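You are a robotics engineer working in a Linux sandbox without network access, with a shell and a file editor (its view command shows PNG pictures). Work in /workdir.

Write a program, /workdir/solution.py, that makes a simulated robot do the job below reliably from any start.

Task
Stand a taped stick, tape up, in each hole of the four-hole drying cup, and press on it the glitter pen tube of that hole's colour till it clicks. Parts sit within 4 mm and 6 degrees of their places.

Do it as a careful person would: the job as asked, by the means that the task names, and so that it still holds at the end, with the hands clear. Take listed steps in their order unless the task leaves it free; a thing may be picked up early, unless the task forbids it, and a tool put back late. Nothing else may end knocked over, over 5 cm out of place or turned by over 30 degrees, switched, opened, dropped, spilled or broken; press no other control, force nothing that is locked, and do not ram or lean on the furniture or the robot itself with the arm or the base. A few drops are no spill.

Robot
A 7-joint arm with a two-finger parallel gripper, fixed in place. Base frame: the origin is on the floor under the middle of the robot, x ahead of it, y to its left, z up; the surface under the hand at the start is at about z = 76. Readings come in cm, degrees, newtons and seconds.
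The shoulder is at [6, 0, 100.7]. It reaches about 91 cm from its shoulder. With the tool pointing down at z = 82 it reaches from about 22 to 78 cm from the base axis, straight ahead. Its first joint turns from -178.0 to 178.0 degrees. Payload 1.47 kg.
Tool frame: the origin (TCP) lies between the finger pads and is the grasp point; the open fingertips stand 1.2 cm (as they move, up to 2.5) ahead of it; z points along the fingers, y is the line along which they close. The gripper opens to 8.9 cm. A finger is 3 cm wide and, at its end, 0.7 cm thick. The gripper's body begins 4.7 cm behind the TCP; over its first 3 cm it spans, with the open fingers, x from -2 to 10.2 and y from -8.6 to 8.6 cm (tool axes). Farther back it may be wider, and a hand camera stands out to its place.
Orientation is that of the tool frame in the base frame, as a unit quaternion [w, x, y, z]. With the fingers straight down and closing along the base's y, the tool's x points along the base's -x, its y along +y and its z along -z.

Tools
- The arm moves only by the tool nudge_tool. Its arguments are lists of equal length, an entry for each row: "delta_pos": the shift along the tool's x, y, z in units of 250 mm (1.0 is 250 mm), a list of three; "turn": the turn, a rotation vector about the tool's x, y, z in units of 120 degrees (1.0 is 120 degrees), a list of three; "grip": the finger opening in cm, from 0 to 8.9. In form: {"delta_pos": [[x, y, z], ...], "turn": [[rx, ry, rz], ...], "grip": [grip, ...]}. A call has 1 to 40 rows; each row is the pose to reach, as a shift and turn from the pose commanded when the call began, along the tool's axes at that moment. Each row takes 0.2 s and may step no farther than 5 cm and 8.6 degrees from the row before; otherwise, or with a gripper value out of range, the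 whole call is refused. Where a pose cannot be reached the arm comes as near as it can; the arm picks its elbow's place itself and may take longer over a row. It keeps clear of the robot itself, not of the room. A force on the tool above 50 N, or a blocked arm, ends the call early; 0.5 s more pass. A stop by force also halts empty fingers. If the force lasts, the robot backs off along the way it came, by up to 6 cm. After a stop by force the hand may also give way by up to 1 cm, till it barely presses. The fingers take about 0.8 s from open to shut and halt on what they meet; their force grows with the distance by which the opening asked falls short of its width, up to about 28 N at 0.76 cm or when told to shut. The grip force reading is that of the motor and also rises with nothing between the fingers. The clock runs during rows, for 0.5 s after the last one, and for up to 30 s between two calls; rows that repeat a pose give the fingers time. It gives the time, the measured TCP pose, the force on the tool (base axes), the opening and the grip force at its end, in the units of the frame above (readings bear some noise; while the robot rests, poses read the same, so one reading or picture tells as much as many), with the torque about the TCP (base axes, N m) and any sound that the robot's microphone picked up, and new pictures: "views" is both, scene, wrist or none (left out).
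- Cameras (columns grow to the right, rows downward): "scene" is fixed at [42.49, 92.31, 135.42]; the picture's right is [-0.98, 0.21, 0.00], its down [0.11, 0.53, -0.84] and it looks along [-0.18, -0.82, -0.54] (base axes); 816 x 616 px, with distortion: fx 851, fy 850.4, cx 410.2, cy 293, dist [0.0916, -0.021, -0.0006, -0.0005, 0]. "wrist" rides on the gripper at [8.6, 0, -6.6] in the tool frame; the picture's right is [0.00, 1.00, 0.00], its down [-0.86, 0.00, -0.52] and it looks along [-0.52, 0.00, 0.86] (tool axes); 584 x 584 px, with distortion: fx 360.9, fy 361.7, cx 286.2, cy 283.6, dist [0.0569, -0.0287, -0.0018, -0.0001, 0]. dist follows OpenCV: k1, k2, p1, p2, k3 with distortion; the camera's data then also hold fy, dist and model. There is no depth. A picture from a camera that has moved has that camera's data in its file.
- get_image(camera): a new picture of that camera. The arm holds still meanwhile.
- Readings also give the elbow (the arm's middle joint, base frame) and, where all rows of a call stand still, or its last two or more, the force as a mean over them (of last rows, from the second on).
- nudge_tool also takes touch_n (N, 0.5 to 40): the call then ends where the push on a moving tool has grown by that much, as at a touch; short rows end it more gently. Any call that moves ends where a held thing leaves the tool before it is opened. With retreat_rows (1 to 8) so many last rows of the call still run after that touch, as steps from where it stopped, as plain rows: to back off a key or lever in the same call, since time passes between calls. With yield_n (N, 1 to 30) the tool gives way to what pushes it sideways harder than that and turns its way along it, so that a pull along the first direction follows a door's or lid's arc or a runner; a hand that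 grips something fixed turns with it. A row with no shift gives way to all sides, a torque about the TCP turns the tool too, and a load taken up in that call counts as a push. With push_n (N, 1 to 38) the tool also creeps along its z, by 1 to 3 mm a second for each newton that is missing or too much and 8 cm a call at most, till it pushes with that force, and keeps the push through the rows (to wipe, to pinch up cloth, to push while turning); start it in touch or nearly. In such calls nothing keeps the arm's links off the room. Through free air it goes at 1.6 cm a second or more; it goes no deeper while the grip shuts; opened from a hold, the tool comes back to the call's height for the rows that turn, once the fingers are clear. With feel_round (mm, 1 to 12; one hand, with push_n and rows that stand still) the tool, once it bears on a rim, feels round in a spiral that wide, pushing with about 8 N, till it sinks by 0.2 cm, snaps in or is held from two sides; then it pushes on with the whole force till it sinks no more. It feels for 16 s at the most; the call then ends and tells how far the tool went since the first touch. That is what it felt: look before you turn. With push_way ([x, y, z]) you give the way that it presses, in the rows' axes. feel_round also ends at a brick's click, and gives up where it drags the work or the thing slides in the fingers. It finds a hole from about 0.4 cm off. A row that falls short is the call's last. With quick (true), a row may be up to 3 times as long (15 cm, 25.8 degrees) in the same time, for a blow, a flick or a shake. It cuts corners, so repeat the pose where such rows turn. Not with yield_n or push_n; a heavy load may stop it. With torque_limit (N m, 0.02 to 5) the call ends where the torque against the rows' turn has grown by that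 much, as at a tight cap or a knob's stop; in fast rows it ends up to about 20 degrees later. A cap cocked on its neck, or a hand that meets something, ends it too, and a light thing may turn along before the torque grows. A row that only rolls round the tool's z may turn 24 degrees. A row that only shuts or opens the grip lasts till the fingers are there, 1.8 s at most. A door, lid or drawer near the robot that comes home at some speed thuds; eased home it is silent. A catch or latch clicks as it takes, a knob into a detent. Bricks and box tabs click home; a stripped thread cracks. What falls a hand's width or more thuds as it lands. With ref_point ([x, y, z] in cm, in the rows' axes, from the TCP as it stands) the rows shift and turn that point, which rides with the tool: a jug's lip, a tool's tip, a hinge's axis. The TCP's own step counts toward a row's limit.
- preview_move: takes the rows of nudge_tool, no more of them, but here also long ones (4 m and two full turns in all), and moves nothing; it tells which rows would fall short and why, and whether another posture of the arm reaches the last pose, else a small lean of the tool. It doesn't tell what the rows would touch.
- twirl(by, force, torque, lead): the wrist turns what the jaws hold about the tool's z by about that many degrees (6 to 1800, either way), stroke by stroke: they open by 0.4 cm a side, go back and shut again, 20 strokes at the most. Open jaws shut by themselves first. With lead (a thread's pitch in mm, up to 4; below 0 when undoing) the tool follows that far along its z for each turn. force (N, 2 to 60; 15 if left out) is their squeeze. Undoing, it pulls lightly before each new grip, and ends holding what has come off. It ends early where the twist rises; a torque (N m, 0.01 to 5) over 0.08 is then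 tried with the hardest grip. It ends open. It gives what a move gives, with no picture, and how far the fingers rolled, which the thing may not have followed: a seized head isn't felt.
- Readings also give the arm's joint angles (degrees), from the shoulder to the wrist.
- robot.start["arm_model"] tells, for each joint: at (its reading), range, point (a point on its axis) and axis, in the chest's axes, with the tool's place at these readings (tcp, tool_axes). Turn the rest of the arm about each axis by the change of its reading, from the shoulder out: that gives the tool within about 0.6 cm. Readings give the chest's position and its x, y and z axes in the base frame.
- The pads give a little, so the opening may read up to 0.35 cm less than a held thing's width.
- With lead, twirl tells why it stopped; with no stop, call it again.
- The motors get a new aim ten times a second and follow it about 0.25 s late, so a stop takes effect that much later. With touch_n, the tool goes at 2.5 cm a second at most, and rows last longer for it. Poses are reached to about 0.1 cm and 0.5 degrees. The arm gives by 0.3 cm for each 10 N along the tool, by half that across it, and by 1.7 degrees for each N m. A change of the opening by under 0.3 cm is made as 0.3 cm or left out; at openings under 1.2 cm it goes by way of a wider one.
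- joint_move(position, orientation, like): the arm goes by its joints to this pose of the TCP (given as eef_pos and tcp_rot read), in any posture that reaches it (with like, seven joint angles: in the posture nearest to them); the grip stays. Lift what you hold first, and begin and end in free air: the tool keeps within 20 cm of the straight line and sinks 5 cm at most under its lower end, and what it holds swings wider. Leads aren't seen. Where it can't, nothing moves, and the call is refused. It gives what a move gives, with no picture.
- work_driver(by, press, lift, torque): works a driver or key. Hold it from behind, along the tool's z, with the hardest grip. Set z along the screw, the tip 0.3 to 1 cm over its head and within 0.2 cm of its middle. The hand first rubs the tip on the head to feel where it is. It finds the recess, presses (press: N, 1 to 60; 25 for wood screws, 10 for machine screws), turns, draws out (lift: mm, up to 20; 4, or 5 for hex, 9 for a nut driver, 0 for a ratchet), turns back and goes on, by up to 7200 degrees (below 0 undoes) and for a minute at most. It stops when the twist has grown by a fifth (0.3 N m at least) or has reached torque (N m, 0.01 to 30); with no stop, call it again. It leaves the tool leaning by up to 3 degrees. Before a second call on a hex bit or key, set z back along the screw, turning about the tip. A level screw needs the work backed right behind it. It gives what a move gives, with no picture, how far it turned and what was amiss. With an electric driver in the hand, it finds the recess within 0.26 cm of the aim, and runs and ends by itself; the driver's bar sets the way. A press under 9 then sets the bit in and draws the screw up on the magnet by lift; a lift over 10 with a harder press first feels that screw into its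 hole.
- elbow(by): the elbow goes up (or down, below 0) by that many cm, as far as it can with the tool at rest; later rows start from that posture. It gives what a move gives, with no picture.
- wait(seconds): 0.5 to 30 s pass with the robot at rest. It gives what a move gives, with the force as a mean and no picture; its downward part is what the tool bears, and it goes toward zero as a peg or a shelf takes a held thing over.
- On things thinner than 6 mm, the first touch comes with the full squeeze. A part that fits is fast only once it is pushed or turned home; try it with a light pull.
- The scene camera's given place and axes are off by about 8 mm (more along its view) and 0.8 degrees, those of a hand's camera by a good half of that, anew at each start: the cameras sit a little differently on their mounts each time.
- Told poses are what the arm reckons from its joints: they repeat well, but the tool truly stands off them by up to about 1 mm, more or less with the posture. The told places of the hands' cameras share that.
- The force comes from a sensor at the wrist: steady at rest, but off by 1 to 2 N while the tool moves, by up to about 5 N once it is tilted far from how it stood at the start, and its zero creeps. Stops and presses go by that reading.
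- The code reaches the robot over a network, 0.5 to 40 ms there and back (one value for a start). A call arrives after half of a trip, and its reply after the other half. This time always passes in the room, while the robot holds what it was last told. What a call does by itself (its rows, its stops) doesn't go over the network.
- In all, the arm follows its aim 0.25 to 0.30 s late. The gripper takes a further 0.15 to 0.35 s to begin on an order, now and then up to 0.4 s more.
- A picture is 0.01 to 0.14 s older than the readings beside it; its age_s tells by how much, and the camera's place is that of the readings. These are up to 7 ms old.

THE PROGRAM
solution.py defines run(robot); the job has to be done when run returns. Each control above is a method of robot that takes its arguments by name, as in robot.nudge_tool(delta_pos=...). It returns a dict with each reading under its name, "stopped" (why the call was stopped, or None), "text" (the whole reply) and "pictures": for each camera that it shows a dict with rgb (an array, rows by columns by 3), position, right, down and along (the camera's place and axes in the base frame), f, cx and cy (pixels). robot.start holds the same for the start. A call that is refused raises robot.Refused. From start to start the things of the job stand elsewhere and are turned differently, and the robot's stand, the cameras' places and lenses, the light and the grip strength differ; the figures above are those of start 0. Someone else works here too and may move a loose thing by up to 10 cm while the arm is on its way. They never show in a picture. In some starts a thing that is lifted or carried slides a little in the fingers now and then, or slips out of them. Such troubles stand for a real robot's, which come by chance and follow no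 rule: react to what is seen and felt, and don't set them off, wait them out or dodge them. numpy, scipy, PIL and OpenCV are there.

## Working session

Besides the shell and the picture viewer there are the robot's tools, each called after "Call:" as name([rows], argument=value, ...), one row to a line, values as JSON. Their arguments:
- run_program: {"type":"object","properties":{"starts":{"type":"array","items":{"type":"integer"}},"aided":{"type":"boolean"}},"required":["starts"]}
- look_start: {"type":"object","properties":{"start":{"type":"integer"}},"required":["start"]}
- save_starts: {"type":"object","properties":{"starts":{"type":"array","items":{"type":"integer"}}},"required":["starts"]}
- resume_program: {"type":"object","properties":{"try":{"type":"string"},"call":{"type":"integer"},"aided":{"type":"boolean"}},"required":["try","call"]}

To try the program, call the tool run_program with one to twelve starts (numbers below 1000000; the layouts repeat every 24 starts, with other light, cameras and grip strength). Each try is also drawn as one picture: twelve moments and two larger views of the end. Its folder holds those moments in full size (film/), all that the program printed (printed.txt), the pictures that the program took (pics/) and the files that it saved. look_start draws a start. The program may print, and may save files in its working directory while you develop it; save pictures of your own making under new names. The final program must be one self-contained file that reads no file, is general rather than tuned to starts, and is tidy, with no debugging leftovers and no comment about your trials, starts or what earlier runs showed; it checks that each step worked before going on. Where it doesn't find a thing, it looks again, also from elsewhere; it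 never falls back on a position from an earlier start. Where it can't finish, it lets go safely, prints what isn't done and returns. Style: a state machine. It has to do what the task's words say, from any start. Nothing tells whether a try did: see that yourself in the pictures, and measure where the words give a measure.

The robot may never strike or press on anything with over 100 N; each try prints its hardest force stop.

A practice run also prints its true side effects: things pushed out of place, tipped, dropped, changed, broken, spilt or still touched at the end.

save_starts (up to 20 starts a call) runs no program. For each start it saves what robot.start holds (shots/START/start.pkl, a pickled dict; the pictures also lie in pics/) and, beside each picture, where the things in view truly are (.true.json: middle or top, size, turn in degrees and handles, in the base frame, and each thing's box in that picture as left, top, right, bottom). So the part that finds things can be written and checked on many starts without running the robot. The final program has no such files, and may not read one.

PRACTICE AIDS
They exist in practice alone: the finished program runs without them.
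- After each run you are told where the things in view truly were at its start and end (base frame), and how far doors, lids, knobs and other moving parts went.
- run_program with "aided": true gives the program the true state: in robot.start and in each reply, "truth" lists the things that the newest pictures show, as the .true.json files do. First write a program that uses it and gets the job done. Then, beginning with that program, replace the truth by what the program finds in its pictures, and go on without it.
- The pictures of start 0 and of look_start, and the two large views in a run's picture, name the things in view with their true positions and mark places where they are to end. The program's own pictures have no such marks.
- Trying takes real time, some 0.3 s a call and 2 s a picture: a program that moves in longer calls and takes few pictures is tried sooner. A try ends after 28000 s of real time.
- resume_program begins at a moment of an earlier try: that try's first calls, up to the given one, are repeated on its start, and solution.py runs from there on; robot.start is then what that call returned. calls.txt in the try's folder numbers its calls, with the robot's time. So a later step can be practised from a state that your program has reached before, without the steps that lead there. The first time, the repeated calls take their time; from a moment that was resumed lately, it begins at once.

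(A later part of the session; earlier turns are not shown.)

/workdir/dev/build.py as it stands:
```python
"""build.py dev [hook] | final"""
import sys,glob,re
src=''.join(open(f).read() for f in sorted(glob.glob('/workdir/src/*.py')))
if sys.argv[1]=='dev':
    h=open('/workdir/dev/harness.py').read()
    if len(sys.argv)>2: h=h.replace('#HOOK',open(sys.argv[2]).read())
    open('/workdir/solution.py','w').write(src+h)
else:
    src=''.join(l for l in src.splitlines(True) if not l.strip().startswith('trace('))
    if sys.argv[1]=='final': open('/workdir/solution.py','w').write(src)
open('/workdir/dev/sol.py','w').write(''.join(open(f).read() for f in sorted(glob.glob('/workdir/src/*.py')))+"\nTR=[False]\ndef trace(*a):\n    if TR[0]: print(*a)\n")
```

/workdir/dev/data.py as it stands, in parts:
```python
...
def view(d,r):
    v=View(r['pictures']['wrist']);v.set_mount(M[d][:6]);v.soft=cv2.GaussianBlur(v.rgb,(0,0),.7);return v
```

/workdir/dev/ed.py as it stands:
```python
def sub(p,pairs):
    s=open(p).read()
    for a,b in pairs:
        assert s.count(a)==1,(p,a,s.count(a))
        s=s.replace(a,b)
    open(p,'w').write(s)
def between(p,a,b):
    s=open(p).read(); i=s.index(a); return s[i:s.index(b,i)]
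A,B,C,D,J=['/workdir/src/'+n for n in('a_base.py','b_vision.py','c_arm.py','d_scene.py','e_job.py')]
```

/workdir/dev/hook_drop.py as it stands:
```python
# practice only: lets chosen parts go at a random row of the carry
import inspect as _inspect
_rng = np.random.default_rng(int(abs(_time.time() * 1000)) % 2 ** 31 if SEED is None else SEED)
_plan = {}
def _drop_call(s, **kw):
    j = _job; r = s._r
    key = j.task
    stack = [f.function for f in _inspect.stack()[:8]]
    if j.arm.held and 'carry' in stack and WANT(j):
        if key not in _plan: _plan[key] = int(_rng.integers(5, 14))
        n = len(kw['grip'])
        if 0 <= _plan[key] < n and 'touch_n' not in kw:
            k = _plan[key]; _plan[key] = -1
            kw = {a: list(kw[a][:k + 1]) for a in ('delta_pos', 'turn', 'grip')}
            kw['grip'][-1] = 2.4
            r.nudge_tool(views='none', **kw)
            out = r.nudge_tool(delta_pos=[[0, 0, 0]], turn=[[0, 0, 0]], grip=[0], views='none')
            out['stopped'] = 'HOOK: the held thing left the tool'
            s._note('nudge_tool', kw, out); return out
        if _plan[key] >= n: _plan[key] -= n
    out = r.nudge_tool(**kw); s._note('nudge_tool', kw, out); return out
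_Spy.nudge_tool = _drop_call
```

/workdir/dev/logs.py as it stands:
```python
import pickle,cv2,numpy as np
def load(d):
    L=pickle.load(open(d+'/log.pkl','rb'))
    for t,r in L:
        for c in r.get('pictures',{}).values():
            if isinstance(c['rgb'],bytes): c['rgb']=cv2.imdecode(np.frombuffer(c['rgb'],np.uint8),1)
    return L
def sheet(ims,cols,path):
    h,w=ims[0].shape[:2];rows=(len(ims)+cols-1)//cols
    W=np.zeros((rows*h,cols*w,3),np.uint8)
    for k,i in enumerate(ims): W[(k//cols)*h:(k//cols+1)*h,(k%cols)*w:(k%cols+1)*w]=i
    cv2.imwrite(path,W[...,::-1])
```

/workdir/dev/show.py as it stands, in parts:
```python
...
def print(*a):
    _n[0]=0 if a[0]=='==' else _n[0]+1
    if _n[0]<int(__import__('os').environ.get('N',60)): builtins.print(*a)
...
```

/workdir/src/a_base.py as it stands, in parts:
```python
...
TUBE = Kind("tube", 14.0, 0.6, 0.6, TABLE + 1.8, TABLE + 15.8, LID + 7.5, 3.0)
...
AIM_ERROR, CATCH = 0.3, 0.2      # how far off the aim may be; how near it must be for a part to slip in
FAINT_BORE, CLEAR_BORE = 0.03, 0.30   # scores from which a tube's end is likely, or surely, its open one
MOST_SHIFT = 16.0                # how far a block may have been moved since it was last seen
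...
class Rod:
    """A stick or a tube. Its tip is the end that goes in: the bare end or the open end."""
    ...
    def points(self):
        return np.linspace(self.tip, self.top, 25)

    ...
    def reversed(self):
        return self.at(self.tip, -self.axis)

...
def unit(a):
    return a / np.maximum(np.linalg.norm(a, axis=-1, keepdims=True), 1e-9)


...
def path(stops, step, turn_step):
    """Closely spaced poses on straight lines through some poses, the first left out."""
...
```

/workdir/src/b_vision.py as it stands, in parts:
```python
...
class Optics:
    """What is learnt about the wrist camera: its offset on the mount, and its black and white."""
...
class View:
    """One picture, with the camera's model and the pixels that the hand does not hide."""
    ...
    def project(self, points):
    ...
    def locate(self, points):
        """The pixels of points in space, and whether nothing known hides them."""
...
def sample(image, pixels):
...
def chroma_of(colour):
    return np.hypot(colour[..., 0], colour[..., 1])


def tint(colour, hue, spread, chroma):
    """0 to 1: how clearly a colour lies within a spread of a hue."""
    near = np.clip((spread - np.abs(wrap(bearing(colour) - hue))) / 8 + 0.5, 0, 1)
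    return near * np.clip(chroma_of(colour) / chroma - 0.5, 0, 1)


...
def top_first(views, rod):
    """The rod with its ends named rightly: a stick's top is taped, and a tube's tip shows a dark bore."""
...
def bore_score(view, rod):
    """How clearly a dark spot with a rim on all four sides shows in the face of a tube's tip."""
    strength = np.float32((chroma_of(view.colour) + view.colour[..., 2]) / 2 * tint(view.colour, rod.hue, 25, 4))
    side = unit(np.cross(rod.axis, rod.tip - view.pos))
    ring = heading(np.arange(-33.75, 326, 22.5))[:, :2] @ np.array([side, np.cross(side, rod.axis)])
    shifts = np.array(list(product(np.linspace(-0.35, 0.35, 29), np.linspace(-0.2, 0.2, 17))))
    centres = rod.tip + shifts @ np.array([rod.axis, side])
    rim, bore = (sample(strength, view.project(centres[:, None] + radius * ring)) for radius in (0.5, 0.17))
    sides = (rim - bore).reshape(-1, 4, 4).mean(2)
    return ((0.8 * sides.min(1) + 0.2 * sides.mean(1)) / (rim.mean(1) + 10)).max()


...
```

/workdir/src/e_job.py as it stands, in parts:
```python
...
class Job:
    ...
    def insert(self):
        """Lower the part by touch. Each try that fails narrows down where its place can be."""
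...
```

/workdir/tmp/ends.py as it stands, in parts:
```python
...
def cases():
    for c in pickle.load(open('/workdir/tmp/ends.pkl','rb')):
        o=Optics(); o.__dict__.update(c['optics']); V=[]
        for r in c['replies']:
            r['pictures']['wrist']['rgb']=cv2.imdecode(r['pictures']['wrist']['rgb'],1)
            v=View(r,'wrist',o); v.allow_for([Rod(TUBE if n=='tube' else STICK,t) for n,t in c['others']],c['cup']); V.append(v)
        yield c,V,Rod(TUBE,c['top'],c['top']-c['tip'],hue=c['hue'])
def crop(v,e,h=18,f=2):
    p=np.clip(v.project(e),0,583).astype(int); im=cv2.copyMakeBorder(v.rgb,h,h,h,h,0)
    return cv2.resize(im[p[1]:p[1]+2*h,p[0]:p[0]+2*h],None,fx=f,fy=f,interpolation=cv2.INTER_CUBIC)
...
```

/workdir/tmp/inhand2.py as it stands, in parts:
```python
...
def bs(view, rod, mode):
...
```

Call:
run_program(starts=[62,63,64,65,66,67,68,69,70,71], aided=true)

```text
start 62: the program ran to its end; ended at 546 s after 331 calls; force stops 0; side effects: none; picture: runs/033_start62/film.png
truly, at the start (base frame, cm): four-hole drying cup middle [55.9, 31.5, 81.6], turned 50.0 degrees; taped stick middle [36.1, 45.8, 84.8], turned -33.0 degrees; taped stick middle [39.6, 43.5, 84.8], turned -33.0 degrees; taped stick middle [43.1, 41.2, 84.8], turned -33.0 degrees; taped stick middle [46.6, 38.9, 84.8], turned -33.0 degrees; glitter pen tube middle [73.8, 15.2, 84.8], turned -70.0 degrees; glitter pen tube middle [70.9, 23.1, 84.8], turned -70.0 degrees; glitter pen tube middle [75.2, 11.2, 84.8], turned -70.0 degrees; glitter pen tube middle [72.3, 19.1, 84.8], turned -70.0 degrees; stick block middle [41.3, 42.3, 77.8], turned -33.0 degrees
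truly, at the end (base frame, cm): four-hole drying cup middle [55.9, 31.5, 81.6], turned 50.0 degrees; taped stick middle [53.0, 31.2, 86.4], turned -56.0 degrees; taped stick middle [56.1, 28.6, 86.4], turned -74.0 degrees; taped stick middle [55.6, 34.3, 86.4], turned -76.0 degrees; taped stick middle [58.8, 31.7, 86.4], turned -72.0 degrees; glitter pen tube middle [53.0, 31.2, 98.7], turned -78.0 degrees; glitter pen tube middle [55.6, 34.3, 98.7], turned 4.0 degrees; glitter pen tube middle [58.8, 31.7, 98.7], turned -109.0 degrees; glitter pen tube middle [56.2, 28.6, 98.7], turned -11.0 degrees; stick block middle [41.3, 42.3, 77.8], turned -33.0 degrees
truly, parts that move: scale tare button slides from 0 (shut) to 2 (open) mm: -0 at the start, -0 to -0 on the way, -0 at the end
CARRY: the part slipped out of the fingers
All four sticks stand in the cup with their tubes on.

start 63: the program ran to its end; ended at 508 s after 318 calls; force stops 0; side effects: none; picture: runs/033_start63/film.png
truly, at the start (base frame, cm): four-hole drying cup middle [52.5, 34.7, 81.6], turned 55.0 degrees; taped stick middle [33.2, 52.8, 84.8], turned -46.0 degrees; taped stick middle [36.2, 49.8, 84.8], turned -46.0 degrees; taped stick middle [39.1, 46.8, 84.8], turned -46.0 degrees; taped stick middle [42.0, 43.8, 84.8], turned -46.0 degrees; glitter pen tube middle [64.7, 21.2, 84.8], turned -14.0 degrees; glitter pen tube middle [56.6, 23.3, 84.8], turned -14.0 degrees; glitter pen tube middle [68.8, 20.1, 84.8], turned -14.0 degrees; glitter pen tube middle [60.6, 22.2, 84.8], turned -14.0 degrees; stick block middle [37.6, 48.3, 77.8], turned -46.0 degrees
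truly, at the end (base frame, cm): four-hole drying cup middle [52.5, 34.7, 81.6], turned 55.0 degrees; taped stick middle [49.5, 34.2, 86.4], turned -70.0 degrees; taped stick middle [52.9, 31.9, 86.4], turned -85.0 degrees; taped stick middle [51.9, 37.5, 86.4], turned -76.0 degrees; taped stick middle [55.3, 35.2, 86.4], turned -74.0 degrees; glitter pen tube middle [49.5, 34.2, 98.7], turned -86.0 degrees; glitter pen tube middle [51.9, 37.5, 98.7], turned 123.0 degrees; glitter pen tube middle [55.3, 35.2, 98.7], turned 78.0 degrees; glitter pen tube middle [52.9, 31.9, 98.7], turned 43.0 degrees; stick block middle [37.7, 48.3, 77.8], turned -46.0 degrees
truly, parts that move: scale tare button slides from 0 (shut) to 2 (open) mm: -0 at the start, -0 to -0 on the way, -0 at the end
CARRY: the part slipped out of the fingers
All four sticks stand in the cup with their tubes on.

start 64: the program ran to its end; ended at 540 s after 331 calls; force stops 0; side effects: none; picture: runs/033_start64/film.png
truly, at the start (base frame, cm): four-hole drying cup middle [55.9, 39.7, 81.6], turned -7.0 degrees; taped stick middle [32.7, 50.9, 84.8], turned -40.0 degrees; taped stick middle [35.9, 48.2, 84.8], turned -40.0 degrees; taped stick middle [39.1, 45.5, 84.8], turned -40.0 degrees; taped stick middle [42.3, 42.7, 84.8], turned -40.0 degrees; glitter pen tube middle [72.3, 24.3, 84.8], turned -26.0 degrees; glitter pen tube middle [64.7, 28.0, 84.8], turned -26.0 degrees; glitter pen tube middle [76.0, 22.4, 84.8], turned -26.0 degrees; glitter pen tube middle [68.5, 26.2, 84.8], turned -26.0 degrees
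truly, at the end (base frame, cm): four-hole drying cup middle [56.0, 39.7, 81.6], turned -8.0 degrees; taped stick middle [53.6, 37.9, 86.4], turned -65.0 degrees; taped stick middle [54.2, 42.0, 86.4], turned -87.0 degrees; taped stick middle [57.7, 37.4, 86.4], turned -73.0 degrees; taped stick middle [58.2, 41.4, 86.4], turned -81.0 degrees; glitter pen tube middle [54.2, 42.0, 98.7], turned -16.0 degrees; glitter pen tube middle [58.2, 41.4, 98.7], turned 16.0 degrees; glitter pen tube middle [57.7, 37.4, 98.7], turned 22.0 degrees; glitter pen tube middle [53.7, 37.9, 98.7], turned 19.0 degrees; stick block middle [37.5, 46.9, 77.8], turned -40.0 degrees
truly, parts that move: scale tare button slides from 0 (shut) to 2 (open) mm: -0 at the start, -0 to -0 on the way, -0 at the end
CARRY: the part slipped out of the fingers
All four sticks stand in the cup with their tubes on.

start 65: the program ran to its end; ended at 540 s after 328 calls; force stops 0; side effects: none; picture: runs/033_start65/film.png
truly, at the start (base frame, cm): four-hole drying cup middle [51.3, 35.1, 81.6], turned 94.0 degrees; taped stick middle [30.0, 46.6, 84.8], turned -40.0 degrees; taped stick middle [33.2, 43.9, 84.8], turned -40.0 degrees; taped stick middle [36.5, 41.3, 84.8], turned -40.0 degrees; taped stick middle [39.7, 38.6, 84.8], turned -40.0 degrees; glitter pen tube middle [69.7, 16.3, 84.8], turned -51.0 degrees; glitter pen tube middle [64.4, 22.8, 84.8], turned -51.0 degrees; glitter pen tube middle [72.3, 13.0, 84.8], turned -51.0 degrees; glitter pen tube middle [67.0, 19.5, 84.8], turned -51.0 degrees; stick block middle [34.8, 42.6, 77.8], turned -40.0 degrees; peg block middle [68.4, 17.9, 78.3], turned -51.0 degrees
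truly, at the end (base frame, cm): four-hole drying cup middle [51.3, 35.1, 81.6], turned 94.0 degrees; taped stick middle [49.3, 32.9, 86.5], turned -66.0 degrees; taped stick middle [49.0, 36.9, 86.4], turned -71.0 degrees; taped stick middle [53.4, 33.2, 86.4], turned -73.0 degrees; taped stick middle [53.2, 37.2, 86.4], turned -79.0 degrees; glitter pen tube middle [49.4, 33.0, 98.7], turned -44.0 degrees; glitter pen tube middle [49.0, 36.9, 98.7], turned 28.0 degrees; glitter pen tube middle [53.2, 37.2, 98.7], turned -66.0 degrees; glitter pen tube middle [53.4, 33.2, 98.7], turned 50.0 degrees; stick block middle [34.9, 42.6, 77.8], turned -40.0 degrees
truly, parts that move: scale tare button slides from 0 (shut) to 2 (open) mm: -0 at the start, -0 to -0 on the way, -0 at the end
CARRY: the part slipped out of the fingers
All four sticks stand in the cup with their tubes on.

start 66: the program ran to its end; ended at 502 s after 317 calls; force stops 0; side effects: none; picture: runs/033_start66/film.png
truly, at the start (base frame, cm): four-hole drying cup middle [48.2, 47.8, 81.6], turned -84.0 degrees; taped stick middle [25.6, 58.0, 84.8], turned -42.0 degrees; taped stick middle [28.7, 55.2, 84.8], turned -42.0 degrees; taped stick middle [31.9, 52.4, 84.8], turned -42.0 degrees; taped stick middle [35.0, 49.6, 84.8], turned -42.0 degrees; glitter pen tube middle [64.5, 27.8, 84.8], turned -36.0 degrees; glitter pen tube middle [57.7, 32.7, 84.8], turned -36.0 degrees; glitter pen tube middle [67.9, 25.3, 84.8], turned -36.0 degrees; glitter pen tube middle [61.1, 30.3, 84.8], turned -36.0 degrees; stick block middle [30.3, 53.8, 77.8], turned -42.0 degrees
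truly, at the end (base frame, cm): four-hole drying cup middle [48.2, 47.8, 81.6], turned -84.0 degrees; taped stick middle [46.3, 45.5, 86.4], turned -62.0 degrees; taped stick middle [45.8, 49.6, 86.4], turned -73.0 degrees; taped stick middle [50.4, 46.0, 86.4], turned -75.0 degrees; taped stick middle [49.9, 50.0, 86.4], turned -68.0 degrees; glitter pen tube middle [49.9, 50.0, 98.7], turned 48.0 degrees; glitter pen tube middle [50.4, 46.0, 98.7], turned 8.0 degrees; glitter pen tube middle [46.3, 45.6, 98.7], turned -25.0 degrees; glitter pen tube middle [45.8, 49.6, 98.7], turned -23.0 degrees; stick block middle [30.4, 53.7, 77.8], turned -42.0 degrees
truly, parts that move: scale tare button slides from 0 (shut) to 2 (open) mm: -0 at the start, -0 to -0 on the way, -0 at the end
CARRY: the part slipped out of the fingers
All four sticks stand in the cup with their tubes on.

start 67: the program ran to its end; ended at 776 s after 437 calls; force stops 0; side effects: none; picture: runs/033_start67/film.png
truly, at the start (base frame, cm): four-hole drying cup middle [44.8, 43.3, 81.6], turned 166.0 degrees; taped stick middle [32.1, 64.5, 84.8], turned -60.0 degrees; taped stick middle [34.2, 60.9, 84.8], turned -60.0 degrees; taped stick middle [36.3, 57.2, 84.8], turned -60.0 degrees; taped stick middle [38.4, 53.6, 84.8], turned -60.0 degrees; glitter pen tube middle [61.2, 27.1, 84.8], turned -37.0 degrees; glitter pen tube middle [54.4, 32.1, 84.8], turned -37.0 degrees; glitter pen tube middle [64.5, 24.6, 84.8], turned -37.0 degrees; glitter pen tube middle [57.8, 29.6, 84.8], turned -37.0 degrees; peg block middle [59.5, 28.4, 78.3], turned -37.0 degrees; stick block middle [35.2, 59.1, 77.8], turned -60.0 degrees; wooden coaster middle [59.4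, 53.0, 76.4], turned -50.0 degrees; tile coaster middle [67.9, 44.5, 76.4], turned -41.0 degrees
truly, at the end (base frame, cm): four-hole drying cup middle [44.8, 43.3, 81.6], turned 166.0 degrees; taped stick middle [42.3, 41.7, 86.4], turned -79.0 degrees; taped stick middle [43.3, 45.7, 86.4], turned -104.0 degrees; taped stick middle [46.3, 40.7, 86.4], turned -78.0 degrees; taped stick middle [47.3, 44.7, 86.4], turned -72.0 degrees; glitter pen tube middle [46.3, 40.7, 98.7], turned -3.0 degrees; glitter pen tube middle [42.3, 41.7, 98.7], turned 168.0 degrees; glitter pen tube middle [43.3, 45.7, 98.7], turned -68.0 degrees; glitter pen tube middle [47.3, 44.7, 98.7], turned 51.0 degrees; stick block middle [35.3, 59.0, 77.8], turned -60.0 degrees
truly, parts that move: scale tare button slides from 0 (shut) to 2 (open) mm: -0 at the start, -0 to -0 on the way, -0 at the end
CARRY: the part slipped out of the fingers
The tube lay the other way round.
The tube lay the other way round.
CARRY: the part slipped out of the fingers
All four sticks stand in the cup with their tubes on.

start 68: the program ran to its end; ended at 542 s after 325 calls; force stops 0; side effects: none; picture: runs/033_start68/film.png
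truly, at the start (base frame, cm): four-hole drying cup middle [47.1, 50.1, 81.6], turned -78.0 degrees; taped stick middle [30.4, 68.6, 84.8], turned -71.0 degrees; taped stick middle [31.8, 64.7, 84.8], turned -71.0 degrees; taped stick middle [33.2, 60.7, 84.8], turned -71.0 degrees; taped stick middle [34.6, 56.7, 84.8], turned -71.0 degrees; glitter pen tube middle [57.9, 32.6, 84.8], turned -38.0 degrees; glitter pen tube middle [51.3, 37.8, 84.8], turned -38.0 degrees; glitter pen tube middle [61.2, 30.0, 84.8], turned -38.0 degrees; glitter pen tube middle [54.6, 35.2, 84.8], turned -38.0 degrees; stick block middle [32.5, 62.7, 77.8], turned -71.0 degrees
truly, at the end (base frame, cm): four-hole drying cup middle [47.1, 50.1, 81.6], turned -78.0 degrees; taped stick middle [45.4, 47.6, 86.4], turned -89.0 degrees; taped stick middle [44.6, 51.6, 86.4], turned -100.0 degrees; taped stick middle [49.4, 48.4, 86.4], turned -88.0 degrees; taped stick middle [48.6, 52.4, 86.4], turned -83.0 degrees; glitter pen tube middle [48.6, 52.4, 98.7], turned 41.0 degrees; glitter pen tube middle [49.4, 48.4, 98.7], turned 1.0 degrees; glitter pen tube middle [45.4, 47.6, 98.7], turned 9.0 degrees; glitter pen tube middle [44.6, 51.6, 98.7], turned -126.0 degrees; stick block middle [32.5, 62.7, 77.8], turned -71.0 degrees; peg block middle [56.2, 34.0, 78.3], turned -38.0 degrees
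truly, parts that move: scale tare button slides from 0 (shut) to 2 (open) mm: -0 at the start, -0 to -0 on the way, -0 at the end
CARRY: the part slipped out of the fingers
All four sticks stand in the cup with their tubes on.

start 69: the program ran to its end; ended at 630 s after 364 calls; force stops 0; side effects: none; picture: runs/033_start69/film.png
truly, at the start (base frame, cm): four-hole drying cup middle [45.3, 48.9, 81.6], turned 113.0 degrees; taped stick middle [32.1, 68.0, 84.8], turned -69.0 degrees; taped stick middle [33.6, 64.1, 84.8], turned -69.0 degrees; taped stick middle [35.1, 60.2, 84.8], turned -69.0 degrees; taped stick middle [36.6, 56.3, 84.8], turned -69.0 degrees; glitter pen tube middle [55.3, 30.6, 84.8], turned -34.0 degrees; glitter pen tube middle [48.3, 35.3, 84.8], turned -34.0 degrees; glitter pen tube middle [58.7, 28.2, 84.8], turned -34.0 degrees; glitter pen tube middle [51.8, 33.0, 84.8], turned -34.0 degrees
truly, at the end (base frame, cm): four-hole drying cup middle [45.3, 48.9, 81.6], turned 113.0 degrees; taped stick middle [42.6, 49.9, 86.4], turned -130.0 degrees; taped stick middle [44.2, 46.2, 86.4], turned -87.0 degrees; taped stick middle [46.3, 51.5, 86.4], turned -126.0 degrees; taped stick middle [48.0, 47.8, 86.4], turned -82.0 degrees; glitter pen tube middle [44.2, 46.2, 98.7], turned -17.0 degrees; glitter pen tube middle [42.6, 49.9, 98.7], turned 8.0 degrees; glitter pen tube middle [46.3, 51.5, 98.7], turned -99.0 degrees; glitter pen tube middle [48.0, 47.8, 98.7], turned -23.0 degrees; stick block middle [34.3, 62.1, 77.8], turned -69.0 degrees; peg block middle [53.6, 31.7, 78.3], turned -34.0 degrees
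truly, parts that move: scale tare button slides from 0 (shut) to 2 (open) mm: -0 at the start, -0 to -0 on the way, -0 at the end
CARRY: the part slipped out of the fingers
The tube lay the other way round.
All four sticks stand in the cup with their tubes on.

start 70: the program ran to its end; ended at 509 s after 320 calls; force stops 0; side effects: none; picture: runs/033_start70/film.png
truly, at the start (base frame, cm): four-hole drying cup middle [60.4, 40.5, 81.6], turned -116.0 degrees; taped stick middle [44.0, 56.1, 84.8], turned -27.0 degrees; taped stick middle [47.7, 54.2, 84.8], turned -27.0 degrees; taped stick middle [51.4, 52.3, 84.8], turned -27.0 degrees; taped stick middle [55.2, 50.4, 84.8], turned -27.0 degrees; glitter pen tube middle [70.4, 20.8, 84.8], turned -21.0 degrees; glitter pen tube middle [62.6, 23.9, 84.8], turned -21.0 degrees; glitter pen tube middle [74.3, 19.3, 84.8], turned -21.0 degrees; glitter pen tube middle [66.5, 22.3, 84.8], turned -21.0 degrees; peg block middle [68.4, 21.6, 78.3], turned -21.0 degrees
truly, at the end (base frame, cm): four-hole drying cup middle [60.4, 40.5, 81.6], turned -116.0 degrees; taped stick middle [57.7, 39.5, 86.4], turned -46.0 degrees; taped stick middle [59.4, 43.2, 86.4], turned -100.0 degrees; taped stick middle [61.4, 37.7, 86.4], turned -86.0 degrees; taped stick middle [63.1, 41.4, 86.4], turned -82.0 degrees; glitter pen tube middle [63.1, 41.4, 98.7], turned 27.0 degrees; glitter pen tube middle [61.4, 37.7, 98.7], turned 82.0 degrees; glitter pen tube middle [57.7, 39.5, 98.7], turned 1.0 degrees; glitter pen tube middle [59.4, 43.2, 98.7], turned -77.0 degrees; stick block middle [49.5, 53.3, 77.8], turned -27.0 degrees
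truly, parts that move: scale tare button slides from 0 (shut) to 2 (open) mm: -0 at the start, -0 to -0 on the way, -0 at the end
CARRY: the part slipped out of the fingers
All four sticks stand in the cup with their tubes on.

start 71: the program ran to its end; ended at 499 s after 318 calls; force stops 0; side effects: none; picture: runs/033_start71/film.png
truly, at the start (base frame, cm): four-hole drying cup middle [50.8, 43.9, 81.6], turned -24.0 degrees; taped stick middle [35.5, 61.4, 84.8], turned -16.0 degrees; taped stick middle [39.5, 60.3, 84.8], turned -16.0 degrees; taped stick middle [43.5, 59.1, 84.8], turned -16.0 degrees; taped stick middle [47.6, 57.9, 84.8], turned -16.0 degrees; glitter pen tube middle [63.0, 29.3, 84.8], turned -27.0 degrees; glitter pen tube middle [55.5, 33.1, 84.8], turned -27.0 degrees; glitter pen tube middle [66.7, 27.4, 84.8], turned -27.0 degrees; glitter pen tube middle [59.3, 31.2, 84.8], turned -27.0 degrees
truly, at the end (base frame, cm): four-hole drying cup middle [50.8, 43.9, 81.6], turned -24.0 degrees; taped stick middle [48.0, 42.8, 86.4], turned -35.0 degrees; taped stick middle [49.7, 46.5, 86.4], turned -119.0 degrees; taped stick middle [51.8, 41.1, 86.4], turned -77.0 degrees; taped stick middle [53.4, 44.9, 86.4], turned -71.0 degrees; glitter pen tube middle [49.7, 46.5, 98.7], turned 54.0 degrees; glitter pen tube middle [53.4, 44.9, 98.7], turned 28.0 degrees; glitter pen tube middle [51.8, 41.1, 98.7], turned 36.0 degrees; glitter pen tube middle [48.0, 42.8, 98.7], turned 17.0 degrees; stick block middle [41.6, 59.7, 77.8], turned -16.0 degrees; peg block middle [61.1, 30.2, 78.3], turned -27.0 degrees
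truly, parts that move: scale tare button slides from 0 (shut) to 2 (open) mm: -0 at the start, -0 to -0 on the way, -0 at the end
CARRY: the part slipped out of the fingers
All four sticks stand in the cup with their tubes on.
```

```bash
cd /workdir && N=40 python dev/show.py runs/033_start67 | cut -c1-150; grep -h -E "^[0-9]+ (in hand [-0-9]|bore)" runs/033_*/out.txt | tr '\n' ';' | cut -c1-900
cat > tmp/t67.py <<'E'
import sys; sys.path.insert(0,'/workdir/dev')
from rec import *
d='/workdir/runs/033_start67'; L=load(d)
ks=[int(l.split()[0]) for l in open(d+'/out.txt') if re.match(r'\d+ in hand [-0-9]',l)]
im=[cv2.resize(L[k][1]['pictures']['wrist']['rgb'][250:450,186:386],(300,300),interpolation=cv2.INTER_CUBIC) for k in ks]
cv2.imwrite('/workdir/tmp/v.png',np.hstack(im)[...,::-1])
E
python tmp/t67.py
```

```text
== runs/033_start67
258 ! the part slipped out of the fingers ('tube', 'orange')
279 PICK_FALLEN ('tube', 'orange')
293 examined [41.9 36.2 76.7] 0.76 | err [-0.12  0.01  0.08] az 176 tilt 89.8 true yaw 86.0 tilt 90
293 side grasp 90 1.70 1.60
299 touched True 0.18
306 in hand 0.34
306 STATE PUT_DOWN ('tube', 'orange')
311 PICK_FALLEN ('tube', 'orange')
325 examined [44.8 25.4 76.7] 0.73 | err [ 0.1  -0.15  0.1 ] az -40 tilt 89.8 true yaw 50.0 tilt 90
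325 side grasp 90 1.70 1.60
330 touched True 0.21
338 in hand 0.60
338 STATE PUT_DOWN ('tube', 'orange')
344 untangle [-100.9  -23.3  126.4  123.6   26.7   45.2   48.5] [-83.3  44.6 140.8 111.6 -40.4  82.3  31.4]
345 PICK_FALLEN ('tube', 'orange')
358 examined [44.5 25.8 76.7] 0.74 | err [-0.05 -0.03  0.12] az 140 tilt 90.1 true yaw 50.0 tilt 90
358 side grasp 90 1.70 1.60
363 touched True 0.19
366 EVENT stopped in row 12: the held thing left the tool; the commanded pose is now the measured one ['heard: thud'] [40.47, 29.22, 110.14]
366 ! the part slipped out of the fingers ('tube', 'orange')
387 PICK_FALLEN ('tube', 'orange')
401 examined [45.6 25.2 76.7] 0.71 | err [ 0.05 -0.    0.12] az -36 tilt 90.1 true yaw 54.0 tilt 90
401 side grasp 90 1.70 1.60
406 touched True 0.19
413 in hand 0.24
420 probe [ 0. -0.  0.] Probe.HOME [1.1, 0.6, 2.0]
423 pressed True 14.10
427 untangle [  25.6   -1.8   -1.1  131.3  103.1   74.3 -131.4] [  1.9 -34.3  29.4 113.   24.4  73.6 -19.2]
431 STATE VERIFY None
436 END clock 776.40 cpu 31.05
All four sticks stand in the cup with their tubes on.
   tubes at end z: [98.7, 98.7, 98.7, 98.7, 98.7, 106.2, 106.2]
229 bore 0.03 -0.02;241 in hand 0.10;226 bore 0.49 0.03;239 in hand 0.09;292 bore 0.40 0.01;304 in hand -0.42;293 bore 0.46 -0.01;306 in hand 0.34;338 in hand 0.60;401 bore 0.51 -0.18;413 in hand 0.24;289 bore 0.12 -0.05;301 in hand -0.51;258 bore 0.03 0.13;272 in hand 0.59;308 in hand -0.48;
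```

View /workdir/tmp/v.png

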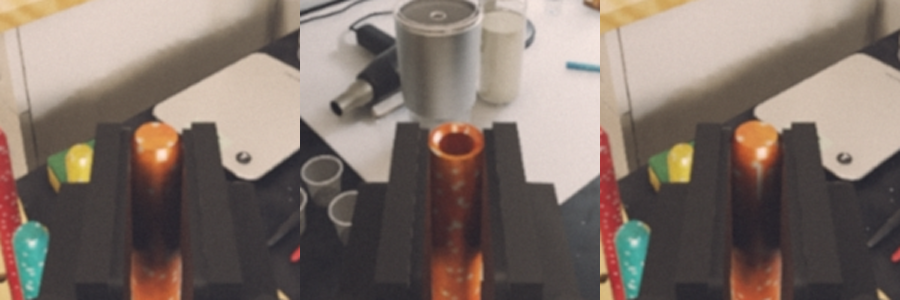

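```bash
cd /workdir && python - <<'E'
import sys; sys.path.insert(0,'dev')
from ed import *
sub(B,[("""    strength = np.float32((chroma_of(view.colour) + view.colour[..., 2]) / 2 * tint(view.colour, rod.hue, 25, 4))
""","""    glow = (chroma_of(view.colour) + view.colour[..., 2]) / 2
    own_glow = np.float32(glow * tint(view.colour, rod.hue, 25, 4))
"""),
("""    rim, bore = (sample(strength, view.project(centres[:, None] + radius * ring)) for radius in (0.5, 0.17))
""","""    rim, bore = (sample(image, view.project(centres[:, None] + radius * ring))
                 for image, radius in ((own_glow, 0.5), (glow, 0.17)))
""")])
E
python dev/build.py none; python tmp/inhand.py | tail -1; cat > tmp/ends7.py <<'E'
import sys; sys.path.insert(0,'/workdir/tmp')
from ends import *
lab={19:-1,28:-1,38:-1,44:-1,30:0,36:0,37:0}
bad=[];O=[];Cl=[]
for i,(c,V,rod) in enumerate(cases()):
    if not lab.get(i,1): continue
    if lab.get(i,1)<0: rod=rod.reversed()
    def op(way):
        return max((bore_score(view, way) for view in V if unit(way.tip - view.pos) @ way.axis > 0.3 and view.locate(way.points()[:2])[1].all()),default=9)
    O.append(op(rod)); Cl.append(op(rod.reversed()))
    if top_first(V,rod.reversed()).axis@rod.axis<0: bad.append(i)
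print('wrong',bad); print(np.sort(O)); print(np.sort(Cl))
S={True:[],False:[]}
for c in pickle.load(open('/workdir/tmp/inhand.pkl','rb')):
    o=Optics(); o.__dict__.update(c['optics']); v=View(c['reply'],'wrist',o)
    S[bool(c['up'])].append(bore_score(v,Rod(TUBE,c['top'],hue=c['hue']).reversed()))
for k in S: print(k,np.sort(S[k]))
E
python tmp/ends7.py
```

```text
33 10
wrong [16, 17, 18, 23, 28, 35]
[-2.23 -2.22 -2.16 -0.34 -0.05  0.07  0.07  0.1   0.11  0.12  0.15  0.18  0.19  0.21  0.23  0.23  0.27  0.28  0.28  0.28  0.29  0.3   0.31  0.32  0.32  0.32  0.34  0.35  0.36  0.36  0.37  0.38  0.4
  0.4   0.41  0.5   0.5   0.5   0.54  9.    9.    9.  ]
[-0.25 -0.2  -0.19 -0.18 -0.15 -0.14 -0.13 -0.12 -0.11 -0.1  -0.09 -0.07 -0.05 -0.05 -0.05 -0.04 -0.04 -0.03 -0.   -0.    0.    0.01  0.02  0.03  0.03  0.05  0.08  0.09  0.11  0.13  0.15  0.17  9.
  9.    9.    9.    9.    9.    9.    9.    9.    9.  ]
True [0.25 0.4  0.44 0.47 0.47 0.5  0.52 0.55 0.58 0.59]
False [-0.68 -0.66 -0.62 -0.54 -0.54 -0.52 -0.52 -0.51 -0.5  -0.43 -0.41 -0.39 -0.37 -0.33 -0.32 -0.3  -0.29 -0.26 -0.25 -0.18 -0.11 -0.09  0.02]
```

```bash
cd /workdir && cat > tmp/ends8.py <<'E'
import sys; sys.path.insert(0,'/workdir/tmp')
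from ends import *
from inhand2 import bs
rows=[]
for i,(c,V,rod) in enumerate(cases()):
    if i not in (16,17,18,23,28,35): continue
    if i==28: rod=rod.reversed()
    for way in (rod,rod.reversed()):
        print(i,[(j,round(float(bore_score(view, way)),2),round(float(bs(view,way,3)),2)) for j,view in enumerate(V) if unit(way.tip - view.pos) @ way.axis > 0.3 and view.locate(way.points()[:2])[1].all()],end=' | ')
    print()
    rows.append(np.hstack([crop(v,rod.tip) for v in V]+[np.full((72,6,3),255.)]+[crop(v,rod.top) for v in V]))
cv2.imwrite('/workdir/tmp/v.png',np.clip(np.vstack(rows),0,255).astype(np.uint8)[...,::-1])
E
python tmp/ends8.py
```

```text
16 [(0, -2.22, 0.1)] | 16 [] | 
17 [(0, -2.16, 0.09)] | 17 [] | 
18 [(0, -2.23, 0.1)] | 18 [] | 
23 [(0, 0.07, 0.07)] | 23 [(2, 0.08, 0.02)] | 
28 [] | 28 [] | 
35 [(2, -0.34, 0.06)] | 35 [(0, -0.25, 0.02)] | 
```

View /workdir/tmp/v.png

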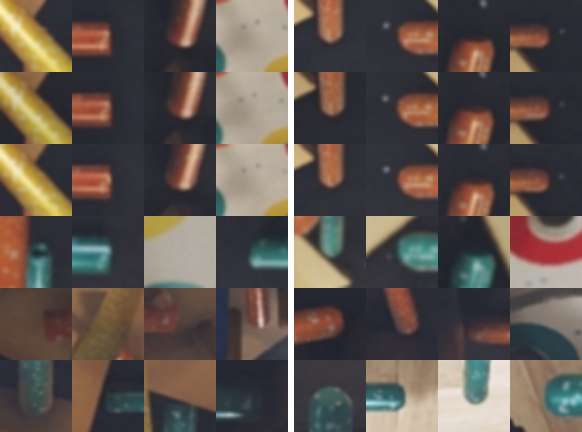

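```bash
cd /workdir && sed -i 's/FAINT_BORE, CLEAR_BORE = 0.03, 0.30 /FAINT_BORE, CLEAR_BORE = 0.03, 0.16 /' src/a_base.py && { echo "SEED = None"; echo "def WANT(j): return len(j.scene.placed) == _WHICH and not _plan or j.task in _plan"; echo "_WHICH = int(_time.time()*1000) % 4"; cat dev/hook_drop.py; } > /tmp/h.py; python dev/build.py dev /tmp/h.py; cp -r src src_bak_034
```

```text
(no output)
```

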